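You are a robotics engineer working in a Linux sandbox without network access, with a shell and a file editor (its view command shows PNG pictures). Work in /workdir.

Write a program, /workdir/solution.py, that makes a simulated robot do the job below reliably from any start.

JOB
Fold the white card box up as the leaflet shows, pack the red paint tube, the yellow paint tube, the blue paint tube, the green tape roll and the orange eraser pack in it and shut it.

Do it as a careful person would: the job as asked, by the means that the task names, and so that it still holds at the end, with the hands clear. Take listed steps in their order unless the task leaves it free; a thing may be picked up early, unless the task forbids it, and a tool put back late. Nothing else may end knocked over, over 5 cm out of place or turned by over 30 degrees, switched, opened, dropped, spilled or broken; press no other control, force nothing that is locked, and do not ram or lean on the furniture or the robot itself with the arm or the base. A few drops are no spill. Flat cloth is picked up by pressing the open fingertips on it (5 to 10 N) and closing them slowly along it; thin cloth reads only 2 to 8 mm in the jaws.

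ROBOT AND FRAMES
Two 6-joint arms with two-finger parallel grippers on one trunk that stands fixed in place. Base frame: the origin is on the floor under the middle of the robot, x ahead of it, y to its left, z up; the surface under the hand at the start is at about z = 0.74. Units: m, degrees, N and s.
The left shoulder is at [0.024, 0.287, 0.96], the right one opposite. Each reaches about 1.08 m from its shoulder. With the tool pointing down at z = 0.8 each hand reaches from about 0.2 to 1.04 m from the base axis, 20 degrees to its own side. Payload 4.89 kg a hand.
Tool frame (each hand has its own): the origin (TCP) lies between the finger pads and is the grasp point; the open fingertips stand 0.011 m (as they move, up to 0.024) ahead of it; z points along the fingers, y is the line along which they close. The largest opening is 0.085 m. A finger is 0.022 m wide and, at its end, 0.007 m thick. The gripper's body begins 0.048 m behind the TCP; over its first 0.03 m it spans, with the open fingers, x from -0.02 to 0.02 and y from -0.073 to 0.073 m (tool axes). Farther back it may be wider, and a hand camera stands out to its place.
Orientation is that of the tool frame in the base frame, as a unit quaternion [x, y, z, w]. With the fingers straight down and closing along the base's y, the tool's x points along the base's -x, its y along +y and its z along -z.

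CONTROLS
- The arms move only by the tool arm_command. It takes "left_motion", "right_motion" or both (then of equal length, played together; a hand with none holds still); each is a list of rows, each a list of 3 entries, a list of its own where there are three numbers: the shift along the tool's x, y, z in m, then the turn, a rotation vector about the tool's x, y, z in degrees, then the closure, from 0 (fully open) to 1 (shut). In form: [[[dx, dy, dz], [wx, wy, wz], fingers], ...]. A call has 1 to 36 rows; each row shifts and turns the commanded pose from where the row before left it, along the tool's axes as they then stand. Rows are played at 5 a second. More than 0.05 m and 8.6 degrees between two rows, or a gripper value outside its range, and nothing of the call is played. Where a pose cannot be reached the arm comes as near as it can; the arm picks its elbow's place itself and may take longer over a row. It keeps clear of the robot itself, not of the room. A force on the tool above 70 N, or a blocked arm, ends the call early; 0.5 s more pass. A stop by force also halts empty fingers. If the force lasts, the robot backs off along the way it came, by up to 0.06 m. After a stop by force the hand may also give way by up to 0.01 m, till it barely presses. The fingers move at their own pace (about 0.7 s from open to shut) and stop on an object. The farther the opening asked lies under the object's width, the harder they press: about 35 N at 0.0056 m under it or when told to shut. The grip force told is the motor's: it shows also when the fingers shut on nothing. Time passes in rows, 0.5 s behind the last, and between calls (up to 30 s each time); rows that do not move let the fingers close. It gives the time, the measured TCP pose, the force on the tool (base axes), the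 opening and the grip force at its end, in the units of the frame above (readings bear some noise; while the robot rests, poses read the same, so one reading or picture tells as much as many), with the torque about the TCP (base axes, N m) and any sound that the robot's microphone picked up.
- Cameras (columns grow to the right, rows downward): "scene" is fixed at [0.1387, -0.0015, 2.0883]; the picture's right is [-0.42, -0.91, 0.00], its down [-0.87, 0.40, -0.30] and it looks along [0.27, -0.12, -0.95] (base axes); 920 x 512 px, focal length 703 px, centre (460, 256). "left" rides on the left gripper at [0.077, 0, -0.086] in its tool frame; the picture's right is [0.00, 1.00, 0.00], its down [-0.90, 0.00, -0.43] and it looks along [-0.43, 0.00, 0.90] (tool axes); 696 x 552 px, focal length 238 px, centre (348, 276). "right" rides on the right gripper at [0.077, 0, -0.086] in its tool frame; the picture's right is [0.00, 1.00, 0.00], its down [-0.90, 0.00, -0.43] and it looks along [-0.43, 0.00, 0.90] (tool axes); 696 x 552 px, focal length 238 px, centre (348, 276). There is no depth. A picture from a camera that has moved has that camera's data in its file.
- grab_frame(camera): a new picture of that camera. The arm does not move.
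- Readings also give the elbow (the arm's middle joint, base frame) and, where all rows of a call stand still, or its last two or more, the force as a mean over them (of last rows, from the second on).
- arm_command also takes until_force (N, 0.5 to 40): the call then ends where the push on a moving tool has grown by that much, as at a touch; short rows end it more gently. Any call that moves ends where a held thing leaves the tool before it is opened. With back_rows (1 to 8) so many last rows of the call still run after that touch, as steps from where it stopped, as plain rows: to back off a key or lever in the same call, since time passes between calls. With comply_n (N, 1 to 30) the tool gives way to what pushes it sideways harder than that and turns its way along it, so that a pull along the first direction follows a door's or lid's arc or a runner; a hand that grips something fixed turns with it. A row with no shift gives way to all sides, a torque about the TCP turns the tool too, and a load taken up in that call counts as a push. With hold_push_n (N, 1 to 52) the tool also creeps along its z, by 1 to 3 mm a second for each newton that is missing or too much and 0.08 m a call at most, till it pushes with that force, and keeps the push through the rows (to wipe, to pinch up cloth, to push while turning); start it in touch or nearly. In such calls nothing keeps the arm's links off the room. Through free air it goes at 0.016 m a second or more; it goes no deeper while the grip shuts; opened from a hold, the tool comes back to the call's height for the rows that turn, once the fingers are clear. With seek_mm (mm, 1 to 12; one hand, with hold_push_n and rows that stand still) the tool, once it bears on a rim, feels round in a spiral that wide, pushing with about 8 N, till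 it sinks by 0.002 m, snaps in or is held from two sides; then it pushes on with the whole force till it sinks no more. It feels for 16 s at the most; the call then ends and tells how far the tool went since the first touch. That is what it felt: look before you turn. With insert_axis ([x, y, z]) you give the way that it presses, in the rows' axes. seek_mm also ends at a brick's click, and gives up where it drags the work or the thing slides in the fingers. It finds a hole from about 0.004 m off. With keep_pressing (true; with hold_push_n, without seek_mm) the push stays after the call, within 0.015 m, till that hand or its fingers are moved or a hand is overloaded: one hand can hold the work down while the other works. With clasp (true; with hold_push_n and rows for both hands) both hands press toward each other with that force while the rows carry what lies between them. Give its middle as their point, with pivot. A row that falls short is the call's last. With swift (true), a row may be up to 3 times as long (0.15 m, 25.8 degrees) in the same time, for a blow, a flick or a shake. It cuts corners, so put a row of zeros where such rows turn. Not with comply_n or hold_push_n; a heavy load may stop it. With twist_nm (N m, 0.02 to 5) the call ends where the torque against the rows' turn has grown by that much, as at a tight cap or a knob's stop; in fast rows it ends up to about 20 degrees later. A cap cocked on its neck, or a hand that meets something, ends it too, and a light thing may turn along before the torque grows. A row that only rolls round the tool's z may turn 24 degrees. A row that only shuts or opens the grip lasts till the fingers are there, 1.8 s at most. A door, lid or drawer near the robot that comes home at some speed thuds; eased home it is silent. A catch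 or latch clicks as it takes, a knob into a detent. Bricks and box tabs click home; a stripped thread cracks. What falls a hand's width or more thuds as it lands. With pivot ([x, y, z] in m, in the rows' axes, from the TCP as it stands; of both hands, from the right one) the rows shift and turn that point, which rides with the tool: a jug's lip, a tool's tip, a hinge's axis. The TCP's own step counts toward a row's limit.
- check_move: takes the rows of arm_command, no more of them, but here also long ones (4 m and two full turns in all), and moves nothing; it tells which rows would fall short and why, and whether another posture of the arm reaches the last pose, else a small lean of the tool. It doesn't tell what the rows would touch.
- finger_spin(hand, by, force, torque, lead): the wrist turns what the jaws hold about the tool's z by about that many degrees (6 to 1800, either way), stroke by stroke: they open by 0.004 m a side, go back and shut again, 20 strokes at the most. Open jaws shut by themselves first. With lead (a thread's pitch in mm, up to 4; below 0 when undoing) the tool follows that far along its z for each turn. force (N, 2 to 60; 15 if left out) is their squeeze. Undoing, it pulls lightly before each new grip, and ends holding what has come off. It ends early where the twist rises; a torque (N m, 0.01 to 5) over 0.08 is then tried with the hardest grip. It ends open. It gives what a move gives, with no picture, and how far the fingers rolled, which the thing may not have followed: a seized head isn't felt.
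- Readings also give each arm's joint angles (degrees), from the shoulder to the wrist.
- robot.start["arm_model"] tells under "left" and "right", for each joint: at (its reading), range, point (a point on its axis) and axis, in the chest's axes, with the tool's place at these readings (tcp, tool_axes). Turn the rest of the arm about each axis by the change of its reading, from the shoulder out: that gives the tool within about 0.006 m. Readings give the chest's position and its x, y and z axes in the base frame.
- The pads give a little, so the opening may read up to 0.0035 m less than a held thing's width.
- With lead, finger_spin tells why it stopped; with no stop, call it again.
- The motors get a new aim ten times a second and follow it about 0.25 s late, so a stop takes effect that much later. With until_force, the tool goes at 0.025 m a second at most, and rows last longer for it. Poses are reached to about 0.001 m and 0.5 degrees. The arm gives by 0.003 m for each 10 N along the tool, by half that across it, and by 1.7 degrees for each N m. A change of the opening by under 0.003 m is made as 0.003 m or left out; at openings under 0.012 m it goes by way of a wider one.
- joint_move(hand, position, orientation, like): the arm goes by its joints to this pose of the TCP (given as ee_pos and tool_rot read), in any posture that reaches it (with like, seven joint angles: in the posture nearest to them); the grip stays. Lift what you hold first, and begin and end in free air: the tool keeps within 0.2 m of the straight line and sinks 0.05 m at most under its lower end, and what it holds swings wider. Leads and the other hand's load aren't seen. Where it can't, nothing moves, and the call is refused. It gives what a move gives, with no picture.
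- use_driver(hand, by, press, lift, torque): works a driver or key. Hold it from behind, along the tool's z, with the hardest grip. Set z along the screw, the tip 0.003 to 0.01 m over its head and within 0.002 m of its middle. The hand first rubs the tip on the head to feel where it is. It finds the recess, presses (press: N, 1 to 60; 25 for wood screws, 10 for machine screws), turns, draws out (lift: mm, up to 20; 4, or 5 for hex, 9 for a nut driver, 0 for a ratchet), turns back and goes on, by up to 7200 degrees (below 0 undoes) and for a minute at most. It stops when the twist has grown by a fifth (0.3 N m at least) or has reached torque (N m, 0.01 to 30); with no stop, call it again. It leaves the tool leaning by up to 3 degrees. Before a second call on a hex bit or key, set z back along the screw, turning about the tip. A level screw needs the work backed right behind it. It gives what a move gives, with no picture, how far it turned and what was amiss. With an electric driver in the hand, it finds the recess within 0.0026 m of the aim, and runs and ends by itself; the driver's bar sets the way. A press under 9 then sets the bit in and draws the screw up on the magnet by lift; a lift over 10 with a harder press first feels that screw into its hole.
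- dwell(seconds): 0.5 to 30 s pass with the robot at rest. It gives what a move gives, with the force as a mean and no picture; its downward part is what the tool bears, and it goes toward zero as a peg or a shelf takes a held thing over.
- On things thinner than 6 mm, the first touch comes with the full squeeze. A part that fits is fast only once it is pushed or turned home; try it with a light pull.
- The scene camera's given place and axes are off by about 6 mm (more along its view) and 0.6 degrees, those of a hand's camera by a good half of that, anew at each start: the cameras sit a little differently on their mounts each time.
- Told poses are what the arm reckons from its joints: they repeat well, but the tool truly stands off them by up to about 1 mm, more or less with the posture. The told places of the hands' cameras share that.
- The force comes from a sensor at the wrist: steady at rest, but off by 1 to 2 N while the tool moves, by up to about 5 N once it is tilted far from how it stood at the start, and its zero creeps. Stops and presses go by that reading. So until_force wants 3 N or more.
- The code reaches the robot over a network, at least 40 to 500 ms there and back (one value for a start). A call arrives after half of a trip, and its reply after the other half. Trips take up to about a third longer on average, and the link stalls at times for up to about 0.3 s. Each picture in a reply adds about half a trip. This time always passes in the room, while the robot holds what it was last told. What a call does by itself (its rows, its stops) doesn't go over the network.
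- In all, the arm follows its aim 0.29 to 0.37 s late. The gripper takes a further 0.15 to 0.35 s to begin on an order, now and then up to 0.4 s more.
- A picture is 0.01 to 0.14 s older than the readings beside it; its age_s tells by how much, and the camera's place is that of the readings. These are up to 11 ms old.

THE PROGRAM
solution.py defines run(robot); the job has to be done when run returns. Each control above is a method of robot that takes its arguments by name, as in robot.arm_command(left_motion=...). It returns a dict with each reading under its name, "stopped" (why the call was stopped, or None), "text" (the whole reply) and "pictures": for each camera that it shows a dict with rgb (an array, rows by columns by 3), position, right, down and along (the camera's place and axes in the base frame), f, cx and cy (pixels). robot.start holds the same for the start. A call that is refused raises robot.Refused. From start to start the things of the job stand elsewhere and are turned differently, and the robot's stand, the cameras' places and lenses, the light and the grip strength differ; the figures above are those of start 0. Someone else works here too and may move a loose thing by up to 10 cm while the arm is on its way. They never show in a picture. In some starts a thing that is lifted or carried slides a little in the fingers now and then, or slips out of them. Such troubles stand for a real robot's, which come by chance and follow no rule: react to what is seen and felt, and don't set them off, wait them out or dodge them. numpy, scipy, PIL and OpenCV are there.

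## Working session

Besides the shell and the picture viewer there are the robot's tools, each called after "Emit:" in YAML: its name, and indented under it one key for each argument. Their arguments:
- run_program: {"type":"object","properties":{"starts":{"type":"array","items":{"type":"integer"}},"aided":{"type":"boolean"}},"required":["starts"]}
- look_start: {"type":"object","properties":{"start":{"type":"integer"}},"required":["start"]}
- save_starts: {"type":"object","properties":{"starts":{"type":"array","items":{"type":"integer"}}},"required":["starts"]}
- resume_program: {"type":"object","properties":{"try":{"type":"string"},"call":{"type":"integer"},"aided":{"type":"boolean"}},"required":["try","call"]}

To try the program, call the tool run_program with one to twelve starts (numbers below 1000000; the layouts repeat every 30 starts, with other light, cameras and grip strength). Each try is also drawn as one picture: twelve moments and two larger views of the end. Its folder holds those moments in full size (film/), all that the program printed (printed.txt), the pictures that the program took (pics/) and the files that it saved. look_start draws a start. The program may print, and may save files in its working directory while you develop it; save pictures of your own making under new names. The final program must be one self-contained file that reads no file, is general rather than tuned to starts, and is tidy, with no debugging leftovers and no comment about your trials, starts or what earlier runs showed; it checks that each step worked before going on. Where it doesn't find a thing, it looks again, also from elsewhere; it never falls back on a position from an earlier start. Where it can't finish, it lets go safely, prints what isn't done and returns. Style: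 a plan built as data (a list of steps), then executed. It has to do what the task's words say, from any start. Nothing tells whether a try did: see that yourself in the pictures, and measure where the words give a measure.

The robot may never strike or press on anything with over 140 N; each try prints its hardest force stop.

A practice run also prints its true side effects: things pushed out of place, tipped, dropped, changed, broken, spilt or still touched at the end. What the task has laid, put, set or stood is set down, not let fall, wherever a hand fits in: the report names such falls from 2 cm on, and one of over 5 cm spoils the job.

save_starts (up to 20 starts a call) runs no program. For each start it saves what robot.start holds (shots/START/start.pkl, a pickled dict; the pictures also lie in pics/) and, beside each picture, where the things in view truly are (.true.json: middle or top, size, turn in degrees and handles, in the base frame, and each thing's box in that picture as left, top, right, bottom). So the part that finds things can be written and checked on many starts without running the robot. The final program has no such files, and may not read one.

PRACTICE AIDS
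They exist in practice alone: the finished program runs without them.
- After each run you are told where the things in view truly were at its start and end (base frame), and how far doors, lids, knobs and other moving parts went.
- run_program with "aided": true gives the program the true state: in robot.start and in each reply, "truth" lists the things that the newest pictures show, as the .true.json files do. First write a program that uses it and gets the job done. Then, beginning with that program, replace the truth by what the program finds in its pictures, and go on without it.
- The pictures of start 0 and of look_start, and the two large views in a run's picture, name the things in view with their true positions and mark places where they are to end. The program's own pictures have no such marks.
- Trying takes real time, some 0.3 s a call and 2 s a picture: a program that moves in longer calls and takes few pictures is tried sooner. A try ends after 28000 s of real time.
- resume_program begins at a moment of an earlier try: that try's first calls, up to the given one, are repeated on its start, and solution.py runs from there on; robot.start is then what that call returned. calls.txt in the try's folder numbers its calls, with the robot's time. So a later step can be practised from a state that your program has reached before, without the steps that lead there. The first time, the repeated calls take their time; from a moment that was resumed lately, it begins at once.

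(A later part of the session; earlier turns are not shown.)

```bash
cd /workdir; sed -n 520,810p src/c_job.py; cat src/d_plan.py src/z_dev.py src/build.py; cat dev/l.sh dev/lg.sh
```

```text
                          astride(LID_UPRIGHT, 4, 28, 25), self.on_lid(hand, LID_UPRIGHT, beyond, 20)]}, speed=110)
        note("astride", tip(hand)); note_box()  #DEV
        self.pinch_lid(hand, beyond)

    def pinch_lid(self, hand, beyond):
        self.arms.move({hand: [self.on_lid(hand, LID_UPRIGHT, beyond)] * 6})
        note("taken", tip(hand)); note_box()  #DEV
        require(self.arms.width(hand) > 1, "the lid is not between the fingers")
        self.pinching = hand

    def hold_lid(self, hand):
        """Has a hand hold the lid upright, taken over from the other hand or caught anew."""
        if self.pinching is None:
            self.hold_tray(other(hand), 0)
            self.take_lid(hand, LID_OPEN, -14)
        elif self.pinching != hand:
            self.fly({hand: self.on_lid(hand, LID_UPRIGHT, 60, 30)})
            self.arms.move({hand: [self.on_lid(hand, LID_UPRIGHT, -14, 30)]}, speed=120)
            self.pinch_lid(hand, -14)
            self.arms.move({other(hand): [self.on_lid(other(hand), LID_UPRIGHT, -14, 22)] * 4
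                            + [self.on_lid(other(hand), LID_UPRIGHT, 60, 22)]}, speed=120, loaded=True)

    def raise_back(self):
        """Pries the lid ajar, carries its far edge up on a finger's flank and stands the back wall up by it."""
        arms = self.arms
        self.hold_tray("left", 48)
        back, lid = (Crease(self.box.at(52, y, HALF_CARD), self.box.along(0, 1), self.box.along(0, -1))
                     for y in (BACK_HINGE, BACK_HINGE + BACK_LENGTH))
        self.rims.pop("lid", None)
        self.ceiling, length = 240, LID_LENGTH + FLAP_LENGTH
        self.fly({"right": lid.corner(length + 7, 160)})
        if self.lift_edge("right", lid, length, (3.5, 4), 30):
            arms.move({"right": [lid.on_panel(30, length - 4, 9)] * 2 + [lid.on_panel(28, length + 6, 5)]}, speed=60, loaded=True)
        arms.move({"right": [lid.corner(length + 8, 60), lid.corner(length + 6, 6)]}, speed=120)
        swing = [back.carrying(angle, 205) for angle in np.linspace(6, 90, 13)]
        arms.move({"right": swing + swing[:5:-1] + [back.carrying(40, 230)]}, speed=110, loaded=True)
        note("back"); note_box()  #DEV
        self.take_lid("right", (22, 43), -14)
        stand = [self.on_lid("right", slopes, -14) for slopes in (LID_UPRIGHT, (70, 95), (80, 98), (95, 102))]
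        arms.move({"right": stand}, speed=50, loaded=True)
        arms.wait(6)
        note(tip("right")); note_box()  #DEV
        require(arms.width("right") > 1, "the lid slipped out")
        arms.move({"right": stand[::-1]}, speed=50, loaded=True)

    def fold_wing(self, side):
        """One hand holds the lid upright while the other one sweeps a wing round onto its inside."""
        arms, hand = self.arms, "right" if side > 0 else "left"
        self.hold_lid(other(hand))

        def pushing(a, gap=0.0):
            flat, inward = self.box.along(side, 0), self.box.along(0, -1)
            behind = HALF_CARD + HALF_TIP * abs(cos(a)) + FINGER * abs(sin(a)) + gap
            return way(self.box.at(side * 92.3, *along_lid(LID_UPRIGHT, 87)) + 24 * (cos(a) * flat + sin(a) * inward)
                       - behind * (cos(a) * inward - sin(a) * flat), aim(-UP - 0.27 * flat + 0.22 * cos(a) * inward, inward))

        self.fly({hand: shifted(pushing(0, 12), self.box.along(45 * side, 0))})
        arms.move({hand: [pushing(0, 12)]})
        arms.move({hand: [pushing(a) for a in np.linspace(0, 172, 21)]}, speed=50)
        pushed = arms.steady_force(hand, 6)
        note("over", tip(hand), tip(other(hand))); note_box()  #DEV
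        arms.move({hand: [pushing(a) for a in np.linspace(172, 70, 7)[1:]] + [pushing(70, 25)]}, speed=80, loaded=True)
        resistance = (pushed - arms.steady_force(hand)) @ self.box.along(0, -1)
        note("resistance", round(resistance, 1)); note_box()  #DEV
        require(resistance > 1.2, "the wing slipped off the finger")

    def fold_flap(self):
        """Pinches the flap and twists it over, only so far that it will later spring against the front wall."""
        arms = self.arms
        self.hold_tray("right", 0)
        if self.pinching:
            arms.move({"left": [self.on_lid("left", LID_UPRIGHT, -14, 16)] * 4 + [self.on_lid("left", LID_UPRIGHT, 10, 16)]},
                      speed=80, loaded=True)
            self.pinch_lid("left", 10)
        else:
            self.take_lid("left", LID_OPEN, 10)

        def twisted(bend, beyond=10.0, opening=0.0):
            slopes = np.add(LID_UPRIGHT, np.subtract(LID_OPEN, LID_UPRIGHT) * min(bend / 50, 1))
            return self.on_lid("left", slopes, beyond, opening, bend)

        arms.move({"left": [twisted(bend) for bend in np.linspace(0, 103, 13)]}, speed=60, loaded=True)
        arms.wait(6)
        note("twist", tip("left")); note_box()  #DEV
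        require(arms.width("left") > 1, "the flap slipped out")
        arms.move({"left": [twisted(bend) for bend in (90, 75, 60)] + [twisted(60, 10, 25)] * 4 + [twisted(60, 60, 25)]},
                  speed=80, loaded=True)
        self.pinching = None
        note("released"); note_box()  #DEV
        self.rise()

    # ----- packing

    def hand_for(self, point):
        return "left" if point[1] > self.box.origin[1] else "right"

    def grasp_yaw(self, hand, name):
        """The camera's heading for a grasp: along the thing, or for a round one with most room for the fingers."""
        place, thing = self.places[name], THINGS[name]
        home = heading(SHOULDER[hand] - place.origin)
        if thing.symmetry:
            return min((place.yaw, place.yaw + 180), key=lambda yaw: abs(wrap(yaw - home)))
        others = np.vstack([self.box.world(TRAY_RIM[:, :3] * (0.9, 0.9, 0))]
                           + [footprint(THINGS[key], at) for key, at in self.places.items() if key != name])

        def room(yaw):
            fingers = Frame(place.origin, yaw).world([(0, -40, 0), (0, 40, 0)])
            return min(60, np.linalg.norm(others[:, None] - fingers, axis=2).min()) - abs(yaw - home) / 100

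        return max(home + np.arange(-90, 90, 15), key=room)

    def lower(self, hand, goal):
        """Goes down to `goal`, at last so slowly that a touch dents nothing. Tells whether it was stopped."""
        return self.arms.attempt({hand: [shifted(goal, height * UP) for height in range(20, -1, -2)]}, until_force=4.5)

    def pick(self, hand, name):
        """Takes a thing up, looking at it on the way down, and tells the heading that it is held at."""
        arms, thing = self.arms, THINGS[name]
        opening = thing.width + (9 if self.in_box(self.places[name]) else 20)

        def over(height, opening=opening):
            return way(self.places[name].origin + height * UP, upright(level(self.grasp_yaw(hand, name))), opening)

        self.fly({hand: over(120), other(hand): self.aside(other(hand))})
        for height in (120, 58):
            arms.travel({hand: over(height)})
            seen = find_thing([self.look(hand)], thing, self.places[name].origin, height)
            note_thing(name, seen, height)  #DEV
            require(seen, f"the {name} is not where it was")
            self.places[name] = seen
        yaw = self.grasp_yaw(hand, name)
        arms.move({hand: [over(56)]}, speed=120)
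        if self.lower(hand, over(4.5)):
            arms.move({hand: [shifted(arms.here(hand), 4 * UP)]})
        grasp = arms.here(hand)._replace(opening=thing.grip)
        arms.move({hand: [grasp] * 6})
        note("gripped", tip(hand), arms.state[hand + "_finger_force"]); note_thing(name, seen)  #DEV
        self.carrying = hand
        require(arms.grips(hand) and arms.width(hand) < thing.grip + 12, f"the {name} is not between the fingers")
        clear = 14 * unit(seen.origin - self.box.at(0, 50)) if "front" in self.rims else 0 * UP
        stop = arms.attempt({hand: [shifted(grasp, clear + 2 * UP), shifted(grasp, clear + OVER_THINGS * UP)]}, speed=100)
        note("lifted", tip(hand), stop); note_thing(name, seen)  #DEV
        require(not stop and arms.grips(hand), f"the {name} slipped out")
        return yaw

    def bearing(self, hand, name, place, height):
        """The hand holds a thing this high over a place, with its length along the place's x."""
        axes = min((upright(place.along(s, 0)) for s in (1, -1)), key=lambda axes: abs(roll(hand, place.origin, axes)))
        return way(place.origin + height * UP, axes, THINGS[name].grip)

    def carry(self, hand, name, place):
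        """Takes the held thing over a place, no higher than it has to be."""
        arms = self.arms
        crosses = any(self.in_box(Frame(point, 0), 75) for point in np.linspace(arms.tip(hand), place.origin, 30))
        goal = self.bearing(hand, name, place, OVER_WALLS if crosses else OVER_THINGS)
        lack = goal.place[2] - arms.pose(hand)[0][2]
        if lack > 5:
            require(not arms.attempt({hand: [shifted(arms.here(hand), lack * UP)]}, speed=100), f"the {name} slipped out")
        stop = arms.attempt({hand: arms.route(hand, goal)}, speed=160)
        note("carried", tip(hand), stop); note_thing(name, place)  #DEV
        require(arms.grips(hand), f"the {name} slipped out")
        require(not stop, f"a move was stopped: {stop}")

    def put(self, hand, name, place, floor=0.0):
        """Sets the held thing down by feel, lets go and looks at it."""
        arms = self.arms
        self.carry(hand, name, place)
        self.lower(hand, self.bearing(hand, name, place, floor + 2))
        note("down", tip(hand), arms.state["stopped"]); note_thing(name, place)  #DEV
        require(arms.grips(hand), f"the {name} slipped out")
        require(arms.tip(hand)[2] < TABLE + floor + 30, f"the {name} landed on a wall")
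        released = arms.here(hand)._replace(opening=arms.width(hand) + 7)
        arms.move({hand: [released] * 5 + [shifted(released, 30 * UP)]}, speed=60)
        self.carrying = None
        arms.move({hand: [shifted(released, 115 * UP)]})
        seen = find_thing([self.look(hand)], THINGS[name], place.origin, 40)
        note_thing(name, seen, "put")  #DEV
        self.places[name] = seen or place

    def in_box(self, place, margin=0.0):
        return "tray" in self.rims and (abs(self.box.local(place.origin)[:2]) - margin < (85, 52)).all()

    def pack(self, name):
        """Brings a thing into the box from the side, clear of the raised lid.

        One that has fallen into the box is set in its slot if the fingers can get at it."""
        x, y, turned = THINGS[name].slot
        if name not in self.places:
            require(not self.find_things([name]) or not self.find_in_box([name]), f"the {name} is not found")
        hand = self.hand_for(self.places[name].origin)
        try:
            self.pick(hand, name)
        except Setback:
            if not self.in_box(self.places[name]):
                raise
            self.let_go()
            return
        beside = self.box.local(self.places[name].origin)[0]
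        if abs(beside) > 100:
            self.carry(hand, name, Frame(self.box.at(np.clip(beside, -180, 180), 0), self.box.yaw + turned))
        self.carry(hand, name, Frame(self.box.at(x, 22), self.box.yaw + turned))
        self.sight_box(self.look(hand))
        self.put(hand, name, Frame(self.box.at(x, y), self.box.yaw + turned), CARD)
        require(self.in_box(self.places[name]), f"the {name} is not in the box")

    def check_contents(self):
        """Packs again what does not show in the box and turns up on the table."""
        missing = self.find_in_box(THINGS)
        lost = missing and self.find_things(missing)
        for name in missing:
            if name in lost:
                print(f"The {name} shows neither in the box nor on the table.")
            elif not self.in_box(self.places[name]):
                self.pack(name)

    # ----- shutting

    def ridge(self, ajar, bend, radius, opening=50.0, push=0.0):
        """Open fingers astride the flap's crease: the near one on the flap, the far one on the lid."""
        box = self.box
        down = vec(-cos(ajar - bend), sin(ajar - bend))
        point = (vec(BACK_HINGE + push - LID_LENGTH * cos(ajar), 46.3 + LID_LENGTH * sin(ajar)) + radius * down
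                 + HALF_CARD * vec(down[1], -down[0]))
        lean = np.degrees(np.arcsin((radius * sin(bend) + HALF_CARD * (1 - cos(bend))) / 50)) - ajar if radius > 0 else 0
        return self.near_finger(*point, lean, opening)

    def near_finger(self, y, z, lean, opening=50.0):
        across = self.box.along(1, 0)
        return way(self.box.at(0, y, z), turn(across, lean) @ upright(across), opening, (0, opening / 2))

    def shut(self):
        """Pushes the lid over, bends the flap in between two fingers and presses it down inside the front wall."""
        self.overlook("right")
        self.hold("left", (-88, -67, WALL_TOP), self.box.along(-1, 0), 35, self.box.along(0, 0),
                  lambda: way(self.box.at(40, 0, 200), upright(self.box.along(1, 0))))
        arms, box = self.arms, self.box
        back = Crease(box.at(0, BACK_HINGE, HALF_CARD), box.along(0, 1), box.along(1, 0))
        lid = Crease(box.at(0, BACK_HINGE, 46.3), box.along(0, 1), box.along(1, 0))

        def backstop(x, y, z):
            away = unit(box.along(-1, 0.8))
            return touch(box.at(x, y, z), leaning(away, 35, -away), box.along(0, -1))

        self.fly({"right": back.carrying(48, 195)})
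        arms.move({"right": [back.carrying(a, np.interp(a, (55, 90), (172, 160))) for a in range(50, 91, 10)]
                   + [lid.on_panel(a, np.interp(a, (100, 155), (98, 118)), np.interp(a, (90, 135), (20, 0)))
                      for a in (100, 112, 124, 135, 145, 155)]}, speed=80, loaded=True)
        note("lid over", tip("right")); note_box()  #DEV
        arms.move({"right": [self.ridge(27, 58, -1, opening) for opening in (*np.linspace(0, 50, 8), 50, 50)]
                   + [self.ridge(27, 58, 23)]}, speed=40, loaded=True)
        note("astride", tip("right")); note_box()  #DEV
        holder = arms.aimed["left"]
        arms.move({"left": [shifted(holder, 17 * UP), shifted(holder, 32 * UP + box.along(-37, 0))]}, speed=60, loaded=True)
        self.holding = None
        arms.move({"left": [backstop(-140, 0, 70), backstop(-130, 90, 70), backstop(-15, 90, 32)]})
        arms.move({"left": [backstop(-15, 70.5, 32)]}, speed=30)
        note("backstop", tip("left")); note_box()  #DEV
        arms.move({"right": [self.ridge(ajar, bend, radius, push=push) for ajar, bend, radius, push in (
            (25, 85, 23, 3), (23, 103, 22, 5), (20, 106, 22, 5), (16, 104, 22, 5), (12, 101, 19, 4))]}, speed=30)
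        note("in", tip("right")); note_box()  #DEV
        arms.move({"right": [self.ridge(8.5, 97, 13, push=1), self.near_finger(-63.5, 52, -1), self.near_finger(-63.5, 52, -5),
                             self.near_finger(-63.5, 51.5, -6)]}, speed=30, loaded=True)
        arms.wait(6)
        note("pressed", tip("right")); note_box()  #DEV
        arms.move({"right": [shifted(arms.aimed["right"], 25 * UP)]}, speed=20, loaded=True)
        arms.move({"left": [backstop(-15, 90, 32)]}, speed=30)
        self.rise()
        note("clear"); note_box()  #DEV
        self.check_shut()

    def check_shut(self):
        """Seen at a slant, the table has to show just over the lid's far side and over its hinge."""
        self.fly({"left": self.aside("left"), "right": way(self.box.at(55, 37, 125), upright(self.box.along(0, -1)))})
        self.arms.wait(5)
        view = self.look("right")
        for band in (patch(58, 66, -55, -20, -95)[:, ::-1], patch(-85, -35, 58, 66, 72)[:, (0, 2, 1)]):
            table, seen = view.read("table", self.box.world(band)[None])
            note("shut", seen.mean(), (table * seen).mean()); note_box()  #DEV
            require((table * seen).mean() > 0.6, "the lid has sprung open")

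    def stand_clear(self):
        self.fly({hand: self.aside(hand) for hand in HANDS})


# -------------------------------------------------------------------------------------------- plan

Step = namedtuple("Step", "what action arguments", defaults=[()])

PLAN = [
    Step("find the blank", Job.find_blank),
    *[Step(f"set up the {hand} camera", Job.calibrate, (hand,)) for hand in HANDS],
    Step("clear the way for folding", Job.clear_way),
    Step("stand the first side up", Job.raise_side, (0,)),
    Step("make room for the other folds", Job.shift_blank),
    Step("stand the second side up", Job.raise_side, (1,)),
    *[Step(f"fold the {which} side's {where} ear in", Job.fold_ear, (order, end))
      for order, which in ((1, "second"), (0, "first")) for end, where in ((1, "back"), (-1, "front"))],
    Step("fold and lock the front wall", Job.fold_front),
    Step("clear the way for the lid", Job.clear_way),
    Step("square the tray up", Job.square_up),
    Step("stand the back wall and the lid up", Job.raise_back),
    Step("fold the lid's left wing", Job.fold_wing, (-1,)),
    Step("fold the lid's right wing", Job.fold_wing, (1,)),
    Step("fold the lid's flap", Job.fold_flap),
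    *[Step(f"pack the {name}", Job.pack, (name,)) for name in THINGS],
    Step("check that all five things are in the box", Job.check_contents),
    Step("shut the lid", Job.shut),
    Step("take the hands away", Job.stand_clear),
]


TRIES = 4


def carry_out(job, step):
    """Does a step, and after a setback lets go and does it again. Tells whether it is done."""
    for _ in range(TRIES):
        try:
            step.action(job, *step.arguments)
            return True
        except (Setback, job.robot.Refused, ValueError) as setback:
            print(f"{step.what}: {setback}")
            note("FAILED", setback)  #DEV
            job.places.clear()
            job.let_go()
            if DEV.get("once"): return False  #DEV
    return False


def run(robot):
    robot = Spy(robot)  #DEV
    job = Job(robot)
    for number, step in enumerate(PLAN):
        if not begin(job, number, step): continue  #DEV
        if not carry_out(job, step):
            print("Not done:", "; ".join(step.what for step in PLAN[number:]))
            return


# ---- development only
import pickle, base64
np.set_printoptions(precision=1, suppress=True, linewidth=200)
DEV = {"job": None, "truth": {}, "seen": [], "n": 0, "t": 0, "last": None, "resume": None, "states": {}, "fit": "", "score": 0}
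LOG = open("log.txt", "w", buffering=1)
class Spy:
    def __init__(s, robot):
        s.r = robot; s.start = robot.start; s.eat(robot.start)
    def eat(s, rep):
        DEV["seen"] = [t["name"] for t in rep.get("truth") or []]
        DEV["truth"].update({t["name"]: t for t in rep.get("truth") or []}); DEV["t"] = rep.get("time", DEV["t"])
        txt = rep.get("text") or ""
        extra = " ".join(l for l in txt.split("\n") if any(k in l for k in ("heard", "short by")))[:200]
        if rep.get("stopped") or extra: note("!!", (rep.get("stopped") or "")[:150], extra)
        return rep
    def __getattr__(s, k):
        f = getattr(s.r, k)
        if k == "Refused": return f
        def g(**kw):
            DEV["n"] += 1
            return s.eat(f(**kw))
        return g
def note(*a): print(f"[{DEV['n']}]", *a, file=LOG)
def _f(v): return "(" + " ".join(f"{x:.1f}" for x in v) + ")"
def _tf(t): return Frame([t["centre"][0] * 1000, t["centre"][1] * 1000, TABLE], t["yaw"])
def tip(h):
    J = DEV["job"]; a = J.arms
    return f"{h[0]} tip{_f(J.box.local(a.tip(h)))} e{_f(J.box.R.T @ (a.pose(h)[0] - a.aimed[h].place))} F{_f(J.box.R.T @ a.force(h))} w{a.width(h):.1f}"
def note_box(scene=False):
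    J = DEV["job"]
    if scene: J.robot.grab_frame(camera="scene")
    J = DEV["job"]; t = DEV["truth"].get("white card box")
    if not t or "white card box" not in DEV["seen"] and not DEV["seen"]: return print("      box", _f([*J.box.origin[:2], J.box.yaw]), file=LOG)
    b = _tf(t)
    print("      true", _f([*J.box.local(b.origin)[:2], wrap(b.yaw - J.box.yaw)]) if "white card box" in DEV["seen"] else "?", "tilt%s" % t["tilt"] if t["tilt"] else "", " ".join(
        "".join(w[0] for w in n[15:].split()) + "=%.0f" % DEV["truth"][n]["now"] for n in sorted(DEV["seen"])
        if "now" in DEV["truth"][n] and n.startswith("white") and abs(DEV["truth"][n]["now"]) > 0.5), file=LOG)
def note_thing(name, place, tag=""):
    t = DEV["truth"].get(name) if name in DEV["seen"] else None; sym = THINGS[name].symmetry
    e = "" if not (t and place) else _f([*place.local(_tf(t).origin)[:2], wrap((t["yaw"] - place.yaw) * 360 / sym) * sym / 360 if sym else 0]) + f" z{t['foot_top_z'][0]*1000-740:.0f} tilt{t['tilt']}"
    print("      ", name[:3], tag, place and _f([*place.origin[:2], place.yaw]), "%.2f" % DEV["score"], "true", e, file=LOG)
def begin(J, k, step):
    if k == 0: DEV["first"] = resume(J)
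    if k < DEV["first"] or DEV["last"] and k >= DEV["last"]: return False
    print(f"== {k} {step.what} @call {DEV['n']} t={DEV['t']:.0f}", file=LOG)
    d = {a: b for a, b in J.__dict__.items() if a not in ("robot", "arms")}
    enc = lambda v: ("F", v.origin, v.yaw) if isinstance(v, Frame) else {a: enc(b) for a, b in v.items()} if isinstance(v, dict) else v
    DEV["states"].setdefault(k, pickle.dumps((DEV["n"], enc(d), {h: tuple(w) for h, w in J.arms.aimed.items()})))
    pickle.dump(DEV["states"], open("states.pkl", "wb"))
    return True
def resume(J):
    if not DEV["resume"]: return 0
    k, blob = DEV["resume"]; DEV["n"], d, aimed = pickle.loads(base64.b64decode(blob))
    dec = lambda v: Frame(*v[1:]) if isinstance(v, tuple) and v and isinstance(v[0], str) and v[0] == "F" else {a: dec(b) for a, b in v.items()} if isinstance(v, dict) else v
    J.__dict__.update(dec(d)); J.arms.aimed = {h: Way(*w) for h, w in aimed.items()}
    if J.clutter is None: J.clutter = np.zeros((1, 3))
    return k
"""build.py [final] [last=K] [from=RUNPREFIX:K]  -> /workdir/solution.py"""
import sys,glob,pickle,base64,re
a=dict(x.split('=') if '=' in x else (x,1) for x in sys.argv[1:])
s=''.join(open(f'/workdir/src/{n}.py').read() for n in ('a_core','b_sight','c_job','d_plan'))
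if 'final' in a:
    s=''.join(l for l in s.splitlines(True) if not l.rstrip().endswith('#DEV'))
    assert 'DEV' not in s and not re.search(r'\bnote(_\w+)?\(',s)
else:
    s+=open('/workdir/src/z_dev.py').read()
    if 'last' in a: s+=f'DEV["last"]={a["last"]}\n'
    if 'once' in a: s+='DEV["once"]=1\n'
    if 'from' in a:
        r,k=a['from'].split(':'); d=glob.glob(f'/workdir/runs/{r}*')[0]; blob=pickle.load(open(d+'/states.pkl','rb'))[int(k)]
        s+=f'DEV["resume"]=({k},{base64.b64encode(blob)!r})\n'; print('resume',d.split('/')[-1],'call',pickle.loads(blob)[0])
open('/workdir/solution.py','w').write(s); compile(s,'solution.py','exec')
#!/bin/bash
# compact log: l.sh RUN from [to]
/workdir/dev/lg.sh "$@" | awk '/^  /{printf " |%s",$0;next}{printf "\n%s",$0}' | tr -s ' '; echo
#!/bin/bash
# lg.sh RUN [from-step [to-step]]
f=$(ls /workdir/runs/$1*/log.txt | head -1)
awk -v a=${2:-0} -v b=${3:-99} '/^== /{k=$2} k>=a&&k<=b' $f | cut -c1-170 | if [ "${2:-0}" -ge 13 ]; then sed 's/[lr][bf]e=[89]. \?//g; s/[lr]s=9. \?//g; s/fw=.. //; s/iw=9. //; s/ wt=8.//'; else cat; fi
```

```bash
cd /workdir; cat src/b_sight.py; ls; ls tries | tail -20
```

```text
# ------------------------------------------------------------------------------------------ shapes

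TABLE = 740.0
CARD = 3.0
WALL_TOP = 48.3
FRONT_MIDDLE = -66.0


def rim(corners, low=0.0, high=CARD, step=5.0):
    """Points along an edge of the box's right half (card to the left of the way) and their mirror
    images: x, y, the heights of the edge's foot and top, and the outward normal."""
    rows = []
    for a, b in zip(np.array(corners, float), np.array(corners[1:], float)):
        length, (dx, dy) = np.linalg.norm(b - a), unit(b - a)
        count = max(int((length - 4) / step), 1)
        rows += [(*(a + (b - a) * (2 + (length - 4) * (i + 0.5) / count) / length), low, high, dy, -dx)
                 for i in range(count)]
    return np.vstack([rows, np.array(rows) * (-1, 1, 1, 1, -1, 1)])


def mirrored(corners):
    return np.array([(x, y, 0) for x, y in corners] + [(-x, y, 0) for x, y in corners[::-1]], float)


def oblong(x0, x1, y0, y1):
    return np.array([(x0, y0, 0), (x1, y0, 0), (x1, y1, 0), (x0, y1, 0)], float)


FRONT_RIM = np.vstack([rim([(0, -164.3), (35, -164.3)]), rim([(37, -167.5), (69, -167.5)]),
                       rim([(71, -164.3), (91, -164.3), (93, -128)])])
SIDE_RIM = np.vstack([rim([(99.5, -124.5), (130, -124.5), (139.5, -105), (139.5, -67)]),
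                      rim([(141.5, -66), (141.5, 66)]), rim([(139.5, 67), (139.5, 98), (130, 118), (108, 118)])])
LID_RIM = np.vstack([rim([(129, 160), (129, 221), (93, 235.5)]), rim([(87, 242.5), (76, 278), (0, 278)])])
TRAY_RIM = np.vstack([rim([(0, -70.5), (92, -70.5)], 1.5, WALL_TOP), rim([(96, -60), (96, 62)], 1.5, 46.5)])
FLAT_RIMS = {"front": FRONT_RIM, "lid": LID_RIM, 1: SIDE_RIM[SIDE_RIM[:, 0] > 0], -1: SIDE_RIM[SIDE_RIM[:, 0] < 0]}
RIMS = {"blank": np.vstack(list(FLAT_RIMS.values())), "walls": TRAY_RIM}  #DEV
BLANK = mirrored([(92, -168), (96, -125), (140, -125), (142, 110), (129, 160), (129, 221), (90, 240), (76, 278)])
OPEN_BOX = mirrored([(98, -72), (98, 120), (129, 160), (129, 221), (90, 240), (76, 278)])


def patch(x0, x1, y0, y1, height, step=1.5):
    x, y = np.meshgrid(np.arange(x0, x1 + 0.1, step), np.arange(y0, y1 + 0.1, step))
    return np.column_stack([x.ravel(), y.ravel(), np.full(x.size, height)])


def ring(inner, outer, height):
    points = patch(-outer, outer, -outer, outer, height)
    radius = np.linalg.norm(points[:, :2], axis=1)
    return points[(radius >= inner) & (radius <= outer)]


def tube_looks(colour):
    """A tube is a wedge that shows a black cap and a white label in a coloured frame."""
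    flanks = [(x, side * (10.5 - 0.055 * x + d), 5 if x < -8 else 11)
              for x in range(-36, 21, 2) for side in (-1, 1) for d in (-1, 0, 1)]
    frame = np.vstack([flanks, patch(-37.5, -36, -12, 12, 5), patch(19.5, 21, -7.5, 7.5, 17)])
    label = np.vstack([patch(-30, -9, -5, 5, 11), patch(-7, 14, -5, 5, 17)])
    return [[(colour, frame), ("not " + colour, label), ("not table", label), ("dark", patch(33, 42, -4.5, 4.5, 11)),
             ("ground", patch(-40, 40, 20, 26, 4)), ("ground", patch(-40, 40, -26, -20, 4)),
             ("ground", patch(-56, -50, -18, 18, 4))]]


def eraser_looks():
    """The pack is orange, or white with glare and then told by its size on the bare table."""
    top = patch(-24, 24, -17, 17, 18)
    sides = [patch(*limits, 18) for limits in ((-24, 24, 20, 32), (-24, 24, -32, -20), (27, 39, -17, 17), (-39, -27, -17, 17))]
    return [[("orange", top), ("ground", ring(38, 46, 4))] + [("not orange", side) for side in sides],
            [("not green", top)] + [("pale", patch(-22, 22, y, y + 6, 18)) for y in (-16, 10)]
            + [("table", side) for side in sides]]


def tape_looks():
    return [[("green", ring(15, 22, 18)), ("not green", np.vstack([ring(0, 10, 18), ring(26, 32, 18)]))]]


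# `least` is the lowest score that counts as seen, `grip` the opening that holds the thing without
# denting it and `slot` its place in the box: x, y and the turn of its length.
Thing = namedtuple("Thing", "looks least symmetry length width grip slot")
THINGS = {
    "red paint tube": Thing(tube_looks("red"), 0.14, 360, 87, 29, 21.7, (-61, 0, 90)),
    "yellow paint tube": Thing(tube_looks("yellow"), 0.14, 360, 87, 29, 21.7, (-28, 0, 90)),
    "blue paint tube": Thing(tube_looks("blue"), 0.14, 360, 87, 29, 21.7, (61, 0, 90)),
    "green tape roll": Thing(tape_looks(), 0.3, 0, 48, 48, 43, (16.5, 33, 0)),
    "orange eraser pack": Thing(eraser_looks(), 0.25, 180, 50, 36, 31, (16.5, -25, 0)),
}


def footprint(thing, place, margin=0.0):
    return place.world(oblong(-1, 1, -1, 1) * (thing.length / 2 + margin, thing.width / 2 + margin, 0))


# ------------------------------------------------------------------------------------------- sight

SHUT_FINGER = np.array([(-8, 20), (18, 20), (33, 35), (38, 68), (78, 77), (205, 134), (335, 210), (400, 300),
                        (0, 300), (0, 170), (0, 170), (0, 150), (-8, 70)])
OPEN_FINGER = np.array([(82, 36), (118, 36), (142, 52), (182, 96), (240, 114), (285, 128), (355, 202), (400, 300),
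                        (0, 300), (0, 170), (85, 170), (108, 150), (78, 84)])


def ramp(values, low, high):
    return np.clip((values - low) / (high - low), 0, 1)


def table_tint(rgb):
    """The commonest greyish green of a picture, as logarithms of red and of blue over green."""
    colour = cv2.blur(rgb.astype(np.float32), (5, 5)).reshape(-1, 3) + 4
    colour = colour[(colour[:, 1] > 80) & (colour[:, 1] < 200)]
    counts, reds, blues = np.histogram2d(*np.log(colour[:, ::2] / colour[:, 1:2]).T, 34, [(-0.3, 0.04), (-0.4, -0.06)])
    i, j = np.unravel_index(cv2.GaussianBlur(counts, (0, 0), 1.5).argmax(), counts.shape)
    return vec(reds[i:i + 2].mean(), blues[j:j + 2].mean())


class View:
    """A hand camera's picture, turned into maps of how much each pixel looks like this or that."""

    def __init__(self, picture, opening, tint, mount):
        self.told = 1000 * np.array(picture["position"]), np.column_stack([picture[k] for k in ("right", "down", "along")])
        self.focal, self.centre, self.mount = picture["f"], vec(picture["cx"], picture["cy"]) - 0.5, mount
        self.seen = self._clear_of_fingers(picture["rgb"].shape[:2], opening)
        colour = (cv2.GaussianBlur(picture["rgb"].astype(np.float32), (0, 0), 0.6) + 4) / np.exp([tint[0], 0, tint[1]])
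        red, blue = np.log(colour[..., 0] / colour[..., 1]), np.log(colour[..., 2] / colour[..., 1])
        cloth = (np.hypot(red, blue) < 0.05) & (colour[..., 1] > 70) & (self.seen > 0)
        colour /= np.median(colour[cloth]) if cloth.sum() > 3000 else np.percentile(colour[self.seen > 0], 75) / 1.65
        light = colour.mean(axis=2)
        strength = np.hypot(red - 0.11, blue - 0.12) * ramp(picture["rgb"].min(axis=2).astype(float), 245, 230)
        hue = np.degrees(np.arctan2(blue - 0.12, red - 0.11))

        def tinted(middle, spread, faint, full):
            return ramp(strength, faint, full) * ramp(abs(wrap(hue - middle)), spread + 12, spread) * ramp(light, 0.3, 0.45)

        layers = {"card": np.maximum(light - 1, 0) + 4.5 * np.maximum(light - colour[..., 1], 0),
                  "dark": ramp(light, 1.25, 0.6), "red": tinted(0, 22, 0.06, 0.25), "yellow": tinted(-88, 15, 0.06, 0.22),
                  "blue": tinted(105, 35, 0.08, 0.22), "green": tinted(-131, 15, 0.28, 0.42),
                  "orange": tinted(-42, 24, 0.1, 0.3) * ramp(light, 0.7, 0.9)}
        layers["table"] = (ramp(cv2.blur(red + blue, (3, 3)), 0.19, 0.12) * ramp(np.hypot(red, blue), 0.24, 0.14)
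                           * ramp(light, 0.35, 0.5) * ramp(light, 1.75, 1.55))
        layers["white"] = ramp(light, 1.2, 1.45) * ramp(strength, 0.3, 0.18) * (1 - layers["table"])
        layers["ground"] = np.minimum(layers["table"] + ramp(strength, 0.2, 0.12) * ramp(light, 0.6, 0.9), 1)
        layers["pale"] = np.maximum(layers["white"], layers["orange"])
        self.layers = {name: layer.astype(np.float32) for name, layer in layers.items()}

    def _clear_of_fingers(self, shape, opening):
        mask = np.ones(shape, np.float32)
        outline = SHUT_FINGER + (OPEN_FINGER - SHUT_FINGER) * opening / FULL_OPENING
        for side in (-1, 1):
            cv2.fillPoly(mask, [np.int32(self.centre + outline * (side, 1))], 0)
        return mask

    def camera(self):
        place, axes = self.told
        return place + axes @ self.mount[3:], axes @ Rotation.from_rotvec(self.mount[:3], degrees=True).as_matrix()

    def pixels(self, points):
        place, axes = self.camera()
        local = (points - place) @ axes
        return self.centre + self.focal * local[..., :2] / np.maximum(local[..., 2:], 1e-3)

    def read(self, layer, points):
        """A map's values where a grid of points shows, and whether they show at all."""
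        pixels = np.clip(self.pixels(points), -9, 9999).astype(np.float32)
        values, seen = (cv2.remap(image, pixels, None, cv2.INTER_LINEAR)
                        for image in (self.layers[layer.replace("not ", "")], self.seen))
        return (1 - values if layer.startswith("not ") else values), seen > 0.99


def chart(views, layer, grid, unseen):
    """A map over a grid of points, from all views; the nearer view counts for more."""
    total, weights = np.full(grid.shape[:2], unseen * 1e-6), np.full(grid.shape[:2], 1e-6)
    for view in views:
        values, seen = view.read(layer, grid)
        weight = seen * (400 / np.linalg.norm(grid - view.camera()[0], axis=2)) ** 6
        total, weights = total + weight * values, weights + weight
    return (total / weights).astype(np.float32)


def grid_round(middle, reach, step, height=0.0):
    cells = np.round(np.broadcast_to(reach, 2) / step)
    x, y = np.meshgrid(*(middle[i] + step * np.arange(-cells[i], cells[i] + 1) for i in (0, 1)), indexing="ij")
    return np.dstack([x, y, np.full_like(x, TABLE + height)])


def search(views, parts, middle, reach, step, yaws, unseen=0.3, clutter=None):
    """The best match near `middle` of a shape whose parts each should show on one map, and its score.

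    A match on the `clutter`, a set of points, counts for much less."""
    margin = int(max(np.linalg.norm(points[:, :2], axis=1).max() for _, points in parts) / step) + 1
    places = grid_round(middle, reach, step)
    wide = (np.array(places.shape[:2]) // 2 + margin) * step
    charts = {key: chart(views, key[0], grid_round(middle, wide, step, key[1]), unseen)
              for key in {(layer, height) for layer, points in parts for height in points[:, 2]}}

    def mean_over(layer, points, yaw):
        total, cells = 0.0, np.round(points @ turn(UP, yaw)[:2].T / step).astype(int) + margin
        for height in set(points[:, 2]):
            stencil = np.zeros((2 * margin + 1,) * 2, np.float32)
            np.add.at(stencil, tuple(cells[points[:, 2] == height].T), 1 / len(points))
            total = total + cv2.matchTemplate(charts[layer, height], stencil, cv2.TM_CCORR)
        return total

    best, likely = (0.0, None), 1 if clutter is None else np.where(KDTree(clutter).query(places)[0] < 8, 0.35, 1)
    for yaw in yaws:
        score = likely * np.prod([mean_over(*part, yaw) for part in parts], axis=0)
        if score.max() > best[0]:
            best = float(score.max()), Frame(places[np.unravel_index(score.argmax(), score.shape)], yaw)
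    return best


def find_thing(views, thing, middle, reach, clutter=None):
    """Where a thing lies, or None."""
    found = [(thing.least, None)]
    for parts in thing.looks:
        _, rough = search(views, parts, middle, reach, 3.0, range(0, thing.symmetry or 1, 10), clutter=clutter)
        if rough:
            yaws = rough.yaw + np.arange(-10, 11, 2) if thing.symmetry else [0]
            found.append(search(views, parts, rough.origin, 6, 1.0, yaws, clutter=clutter))
    DEV["score"] = max([0] + [match[0] for match in found[1:]])  #DEV
    return max(found, key=lambda match: match[0])[1]


def rim_points(view, rims, box):
    """The rims in the base frame: their foot where the camera sees the outer face, else their top."""
    outward = np.column_stack([rims[:, 4:], np.zeros(len(rims))])
    facing = np.sum((box.local(view.camera()[0])[:2] - rims[:, :2]) * rims[:, 4:], axis=1) > 0
    return np.column_stack([rims[:, :2], np.where(facing, rims[:, 2], rims[:, 3])]), outward


def find_edges(view, rims, box, reach):
    """Where the card ends near each rim point: the points, their normals and the pixels found."""
    points, outward = rim_points(view, rims, box)
    offsets = np.arange(-reach - 4, reach + 4.1, 0.5)
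    lines = box.world(points[:, None] + offsets[:, None] * outward[:, None])
    (card, seen), (table, _), (white, _), (dark, _) = (view.read(layer, lines) for layer in ("card", "table", "white", "dark"))
    card = cv2.GaussianBlur(np.minimum(card, 1.5) + 0.6 * (1 - table), (0, 0), 1.2, sigmaY=0.01)
    inside, outside = np.s_[:, :-16], np.s_[:, 16:]
    border = ((table[inside] < 0.5) & ((table[outside] > 0.6) | (dark[inside] < 0.35) & (dark[outside] > 0.8))
              | (white[inside] > 0.8) & (card[outside] < 1.1))
    fall = (card[:, 6:-10] - card[:, 10:-6]) * border * seen[inside] * seen[outside]
    weights = np.maximum(fall - 0.6 * fall.max(axis=1, keepdims=True), 0)
    weights *= abs(np.arange(fall.shape[1]) - fall.argmax(axis=1)[:, None]) < 5
    good = fall.max(axis=1) > 0.2
    shift = (weights[good] @ offsets[8:-8]) / weights[good].sum(axis=1)
    return points[good], outward[good], view.pixels(box.world(points[good] + shift[:, None] * outward[good]))


def edge_errors(view, box, edges):
    """How far each edge that was found lies outside its rim, in mm."""
    points, outward, pixels = edges
    place, axes = view.camera()
    rays = np.column_stack([(pixels - view.centre) / view.focal, np.ones(len(pixels))]) @ axes.T
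    hits = place + rays * ((TABLE + points[:, 2:] - place[2]) / rays[:, 2:])
    return np.sum((box.local(hits) - points) * outward, axis=1)


# How firmly the fit holds to zero the edges' common outward shift and a camera's turn and shift.
STIFFNESS = vec(1, 4, 4, 8, 0.4, 0.4, 0.2)


def fit_box(views, rims, box, mount=None):
    """The box's place that fits the edges near a rough one, or None. A `mount` is corrected with it."""
    def placed(values):
        if mount is not None:
            mount[:] = values[4:]
        return Frame(vec(*values[:2], TABLE), values[2])

    def errors(values):
        box = placed(values)
        return np.concatenate([edge_errors(view, box, found) - values[3] for view, found in zip(views, edges)]
                              + [values[3:] * STIFFNESS[:len(values) - 3]])

    values = np.r_[box.origin[:2], box.yaw, 0, [] if mount is None else mount]
    for reach in (12, 6, 3):
        edges = [find_edges(view, rims, placed(values), reach) for view in views]
        values = least_squares(errors, values, loss="cauchy", f_scale=reach / 4).x
    box = placed(values)
    held, bare = [], []
    for view, found in zip(views, edges):
        points, outward, _ = (part[abs(edge_errors(view, box, found) - values[3]) < 1.5] for part in found)
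        held.append(np.column_stack([outward[:, :2], np.cross(points, outward)[:, 2] / 100]))
        points, outward = rim_points(view, rims, box)
        table, seen = view.read("table", box.world(points - 8 * outward)[None])
        bare += list(table[seen] > 0.5)
    held = np.vstack(held)
    DEV["fit"] = "n%d/%d eig%.0f bare%.2f bloat%.2f rms%.2f" % (len(held), len(bare), np.linalg.eigvalsh(held.T @ held)[0], np.mean(bare + [0]), values[3], 1.48 * np.median(abs(errors(values))))  #DEV
    return box if np.linalg.eigvalsh(held.T @ held)[0] > 3 and np.mean(bare) < 0.12 else None


def find_box(views, rims, middle, reach, yaws):
    """Where the box is, looked for far round `middle`, or None."""
    parts = []
    for some, card in ((rims[rims[:, 3] == CARD], "white"), (rims[rims[:, 3] > CARD], "not table")):
        parts += [(layer, np.vstack([np.c_[some[:, :2] + side * d * some[:, 4:], some[:, 3]] for d in (4, 8, 12)]))
                  for layer, side in ((card, -1), ("table", 1)) if len(some)]
    _, rough = search(views, parts, middle, reach, 4.0, yaws, 0.5)
    DEV["rough"] = _, rough  #DEV
    return rough and fit_box(views, rims, rough)


def stamp(mask, grid, outline):
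    """Marks a polygon of base-frame points on a mask that lies over `grid`."""
    cells = (outline[:, :2] - grid[0, 0, :2]) / (grid[1, 0, 0] - grid[0, 0, 0])
    cv2.fillPoly(mask, [np.int32(np.round(cells[:, ::-1]))], 1)


def find_room(views, box):
    """The near right and far left corners of the stretch of table that bears only the blank and small
    things, and the points round it where something bulky shows."""
    grid = grid_round(box.origin, 650, 4.0)
    tables, seen = np.swapaxes([view.read("table", grid) for view in views], 0, 1)
    free = np.max(tables * seen, axis=0)
    blank = np.zeros(free.shape, np.uint8)
    stamp(blank, grid, box.world(BLANK))
    taken = (cv2.blur(free, (3, 3)) < 0.5) & (cv2.dilate(blank, np.ones((7, 7))) == 0)
    _, labels = cv2.connectedComponents(taken.astype(np.uint8))
    taken &= np.bincount(labels.ravel(), seen.any(axis=0).ravel())[labels] * 16 > 8000
    taken[:, [0, -1]] = True
    middle = len(grid) // 2
    runs = np.column_stack([taken[:, middle::-1].argmax(axis=1), taken[:, middle:].argmax(axis=1)])
    near, far = np.minimum.accumulate(runs[middle::-1]), np.minimum.accumulate(runs[middle:])
    spans = np.minimum(near[:, None], far[None])
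    areas = spans.sum(axis=2) * np.add.outer(range(len(near)), range(len(far))) ** 2
    i, j = np.unravel_index(areas.argmax(), areas.shape)
    limits = middle + np.array([[-i, 1 - spans[i, j, 0]], [j, spans[i, j, 1] - 1]])
    DEV["taken"] = taken, limits  #DEV
    bulky = cv2.morphologyEx(np.uint8(taken & seen.any(axis=0)), cv2.MORPH_OPEN, np.ones((10, 10)))
    return grid[limits[:, 0], limits[:, 1], :2], grid[bulky > 0]
bak
dev
pics
runs
shots
solution.py
src
start0ls: cannot access 'tries': No such file or directory
```

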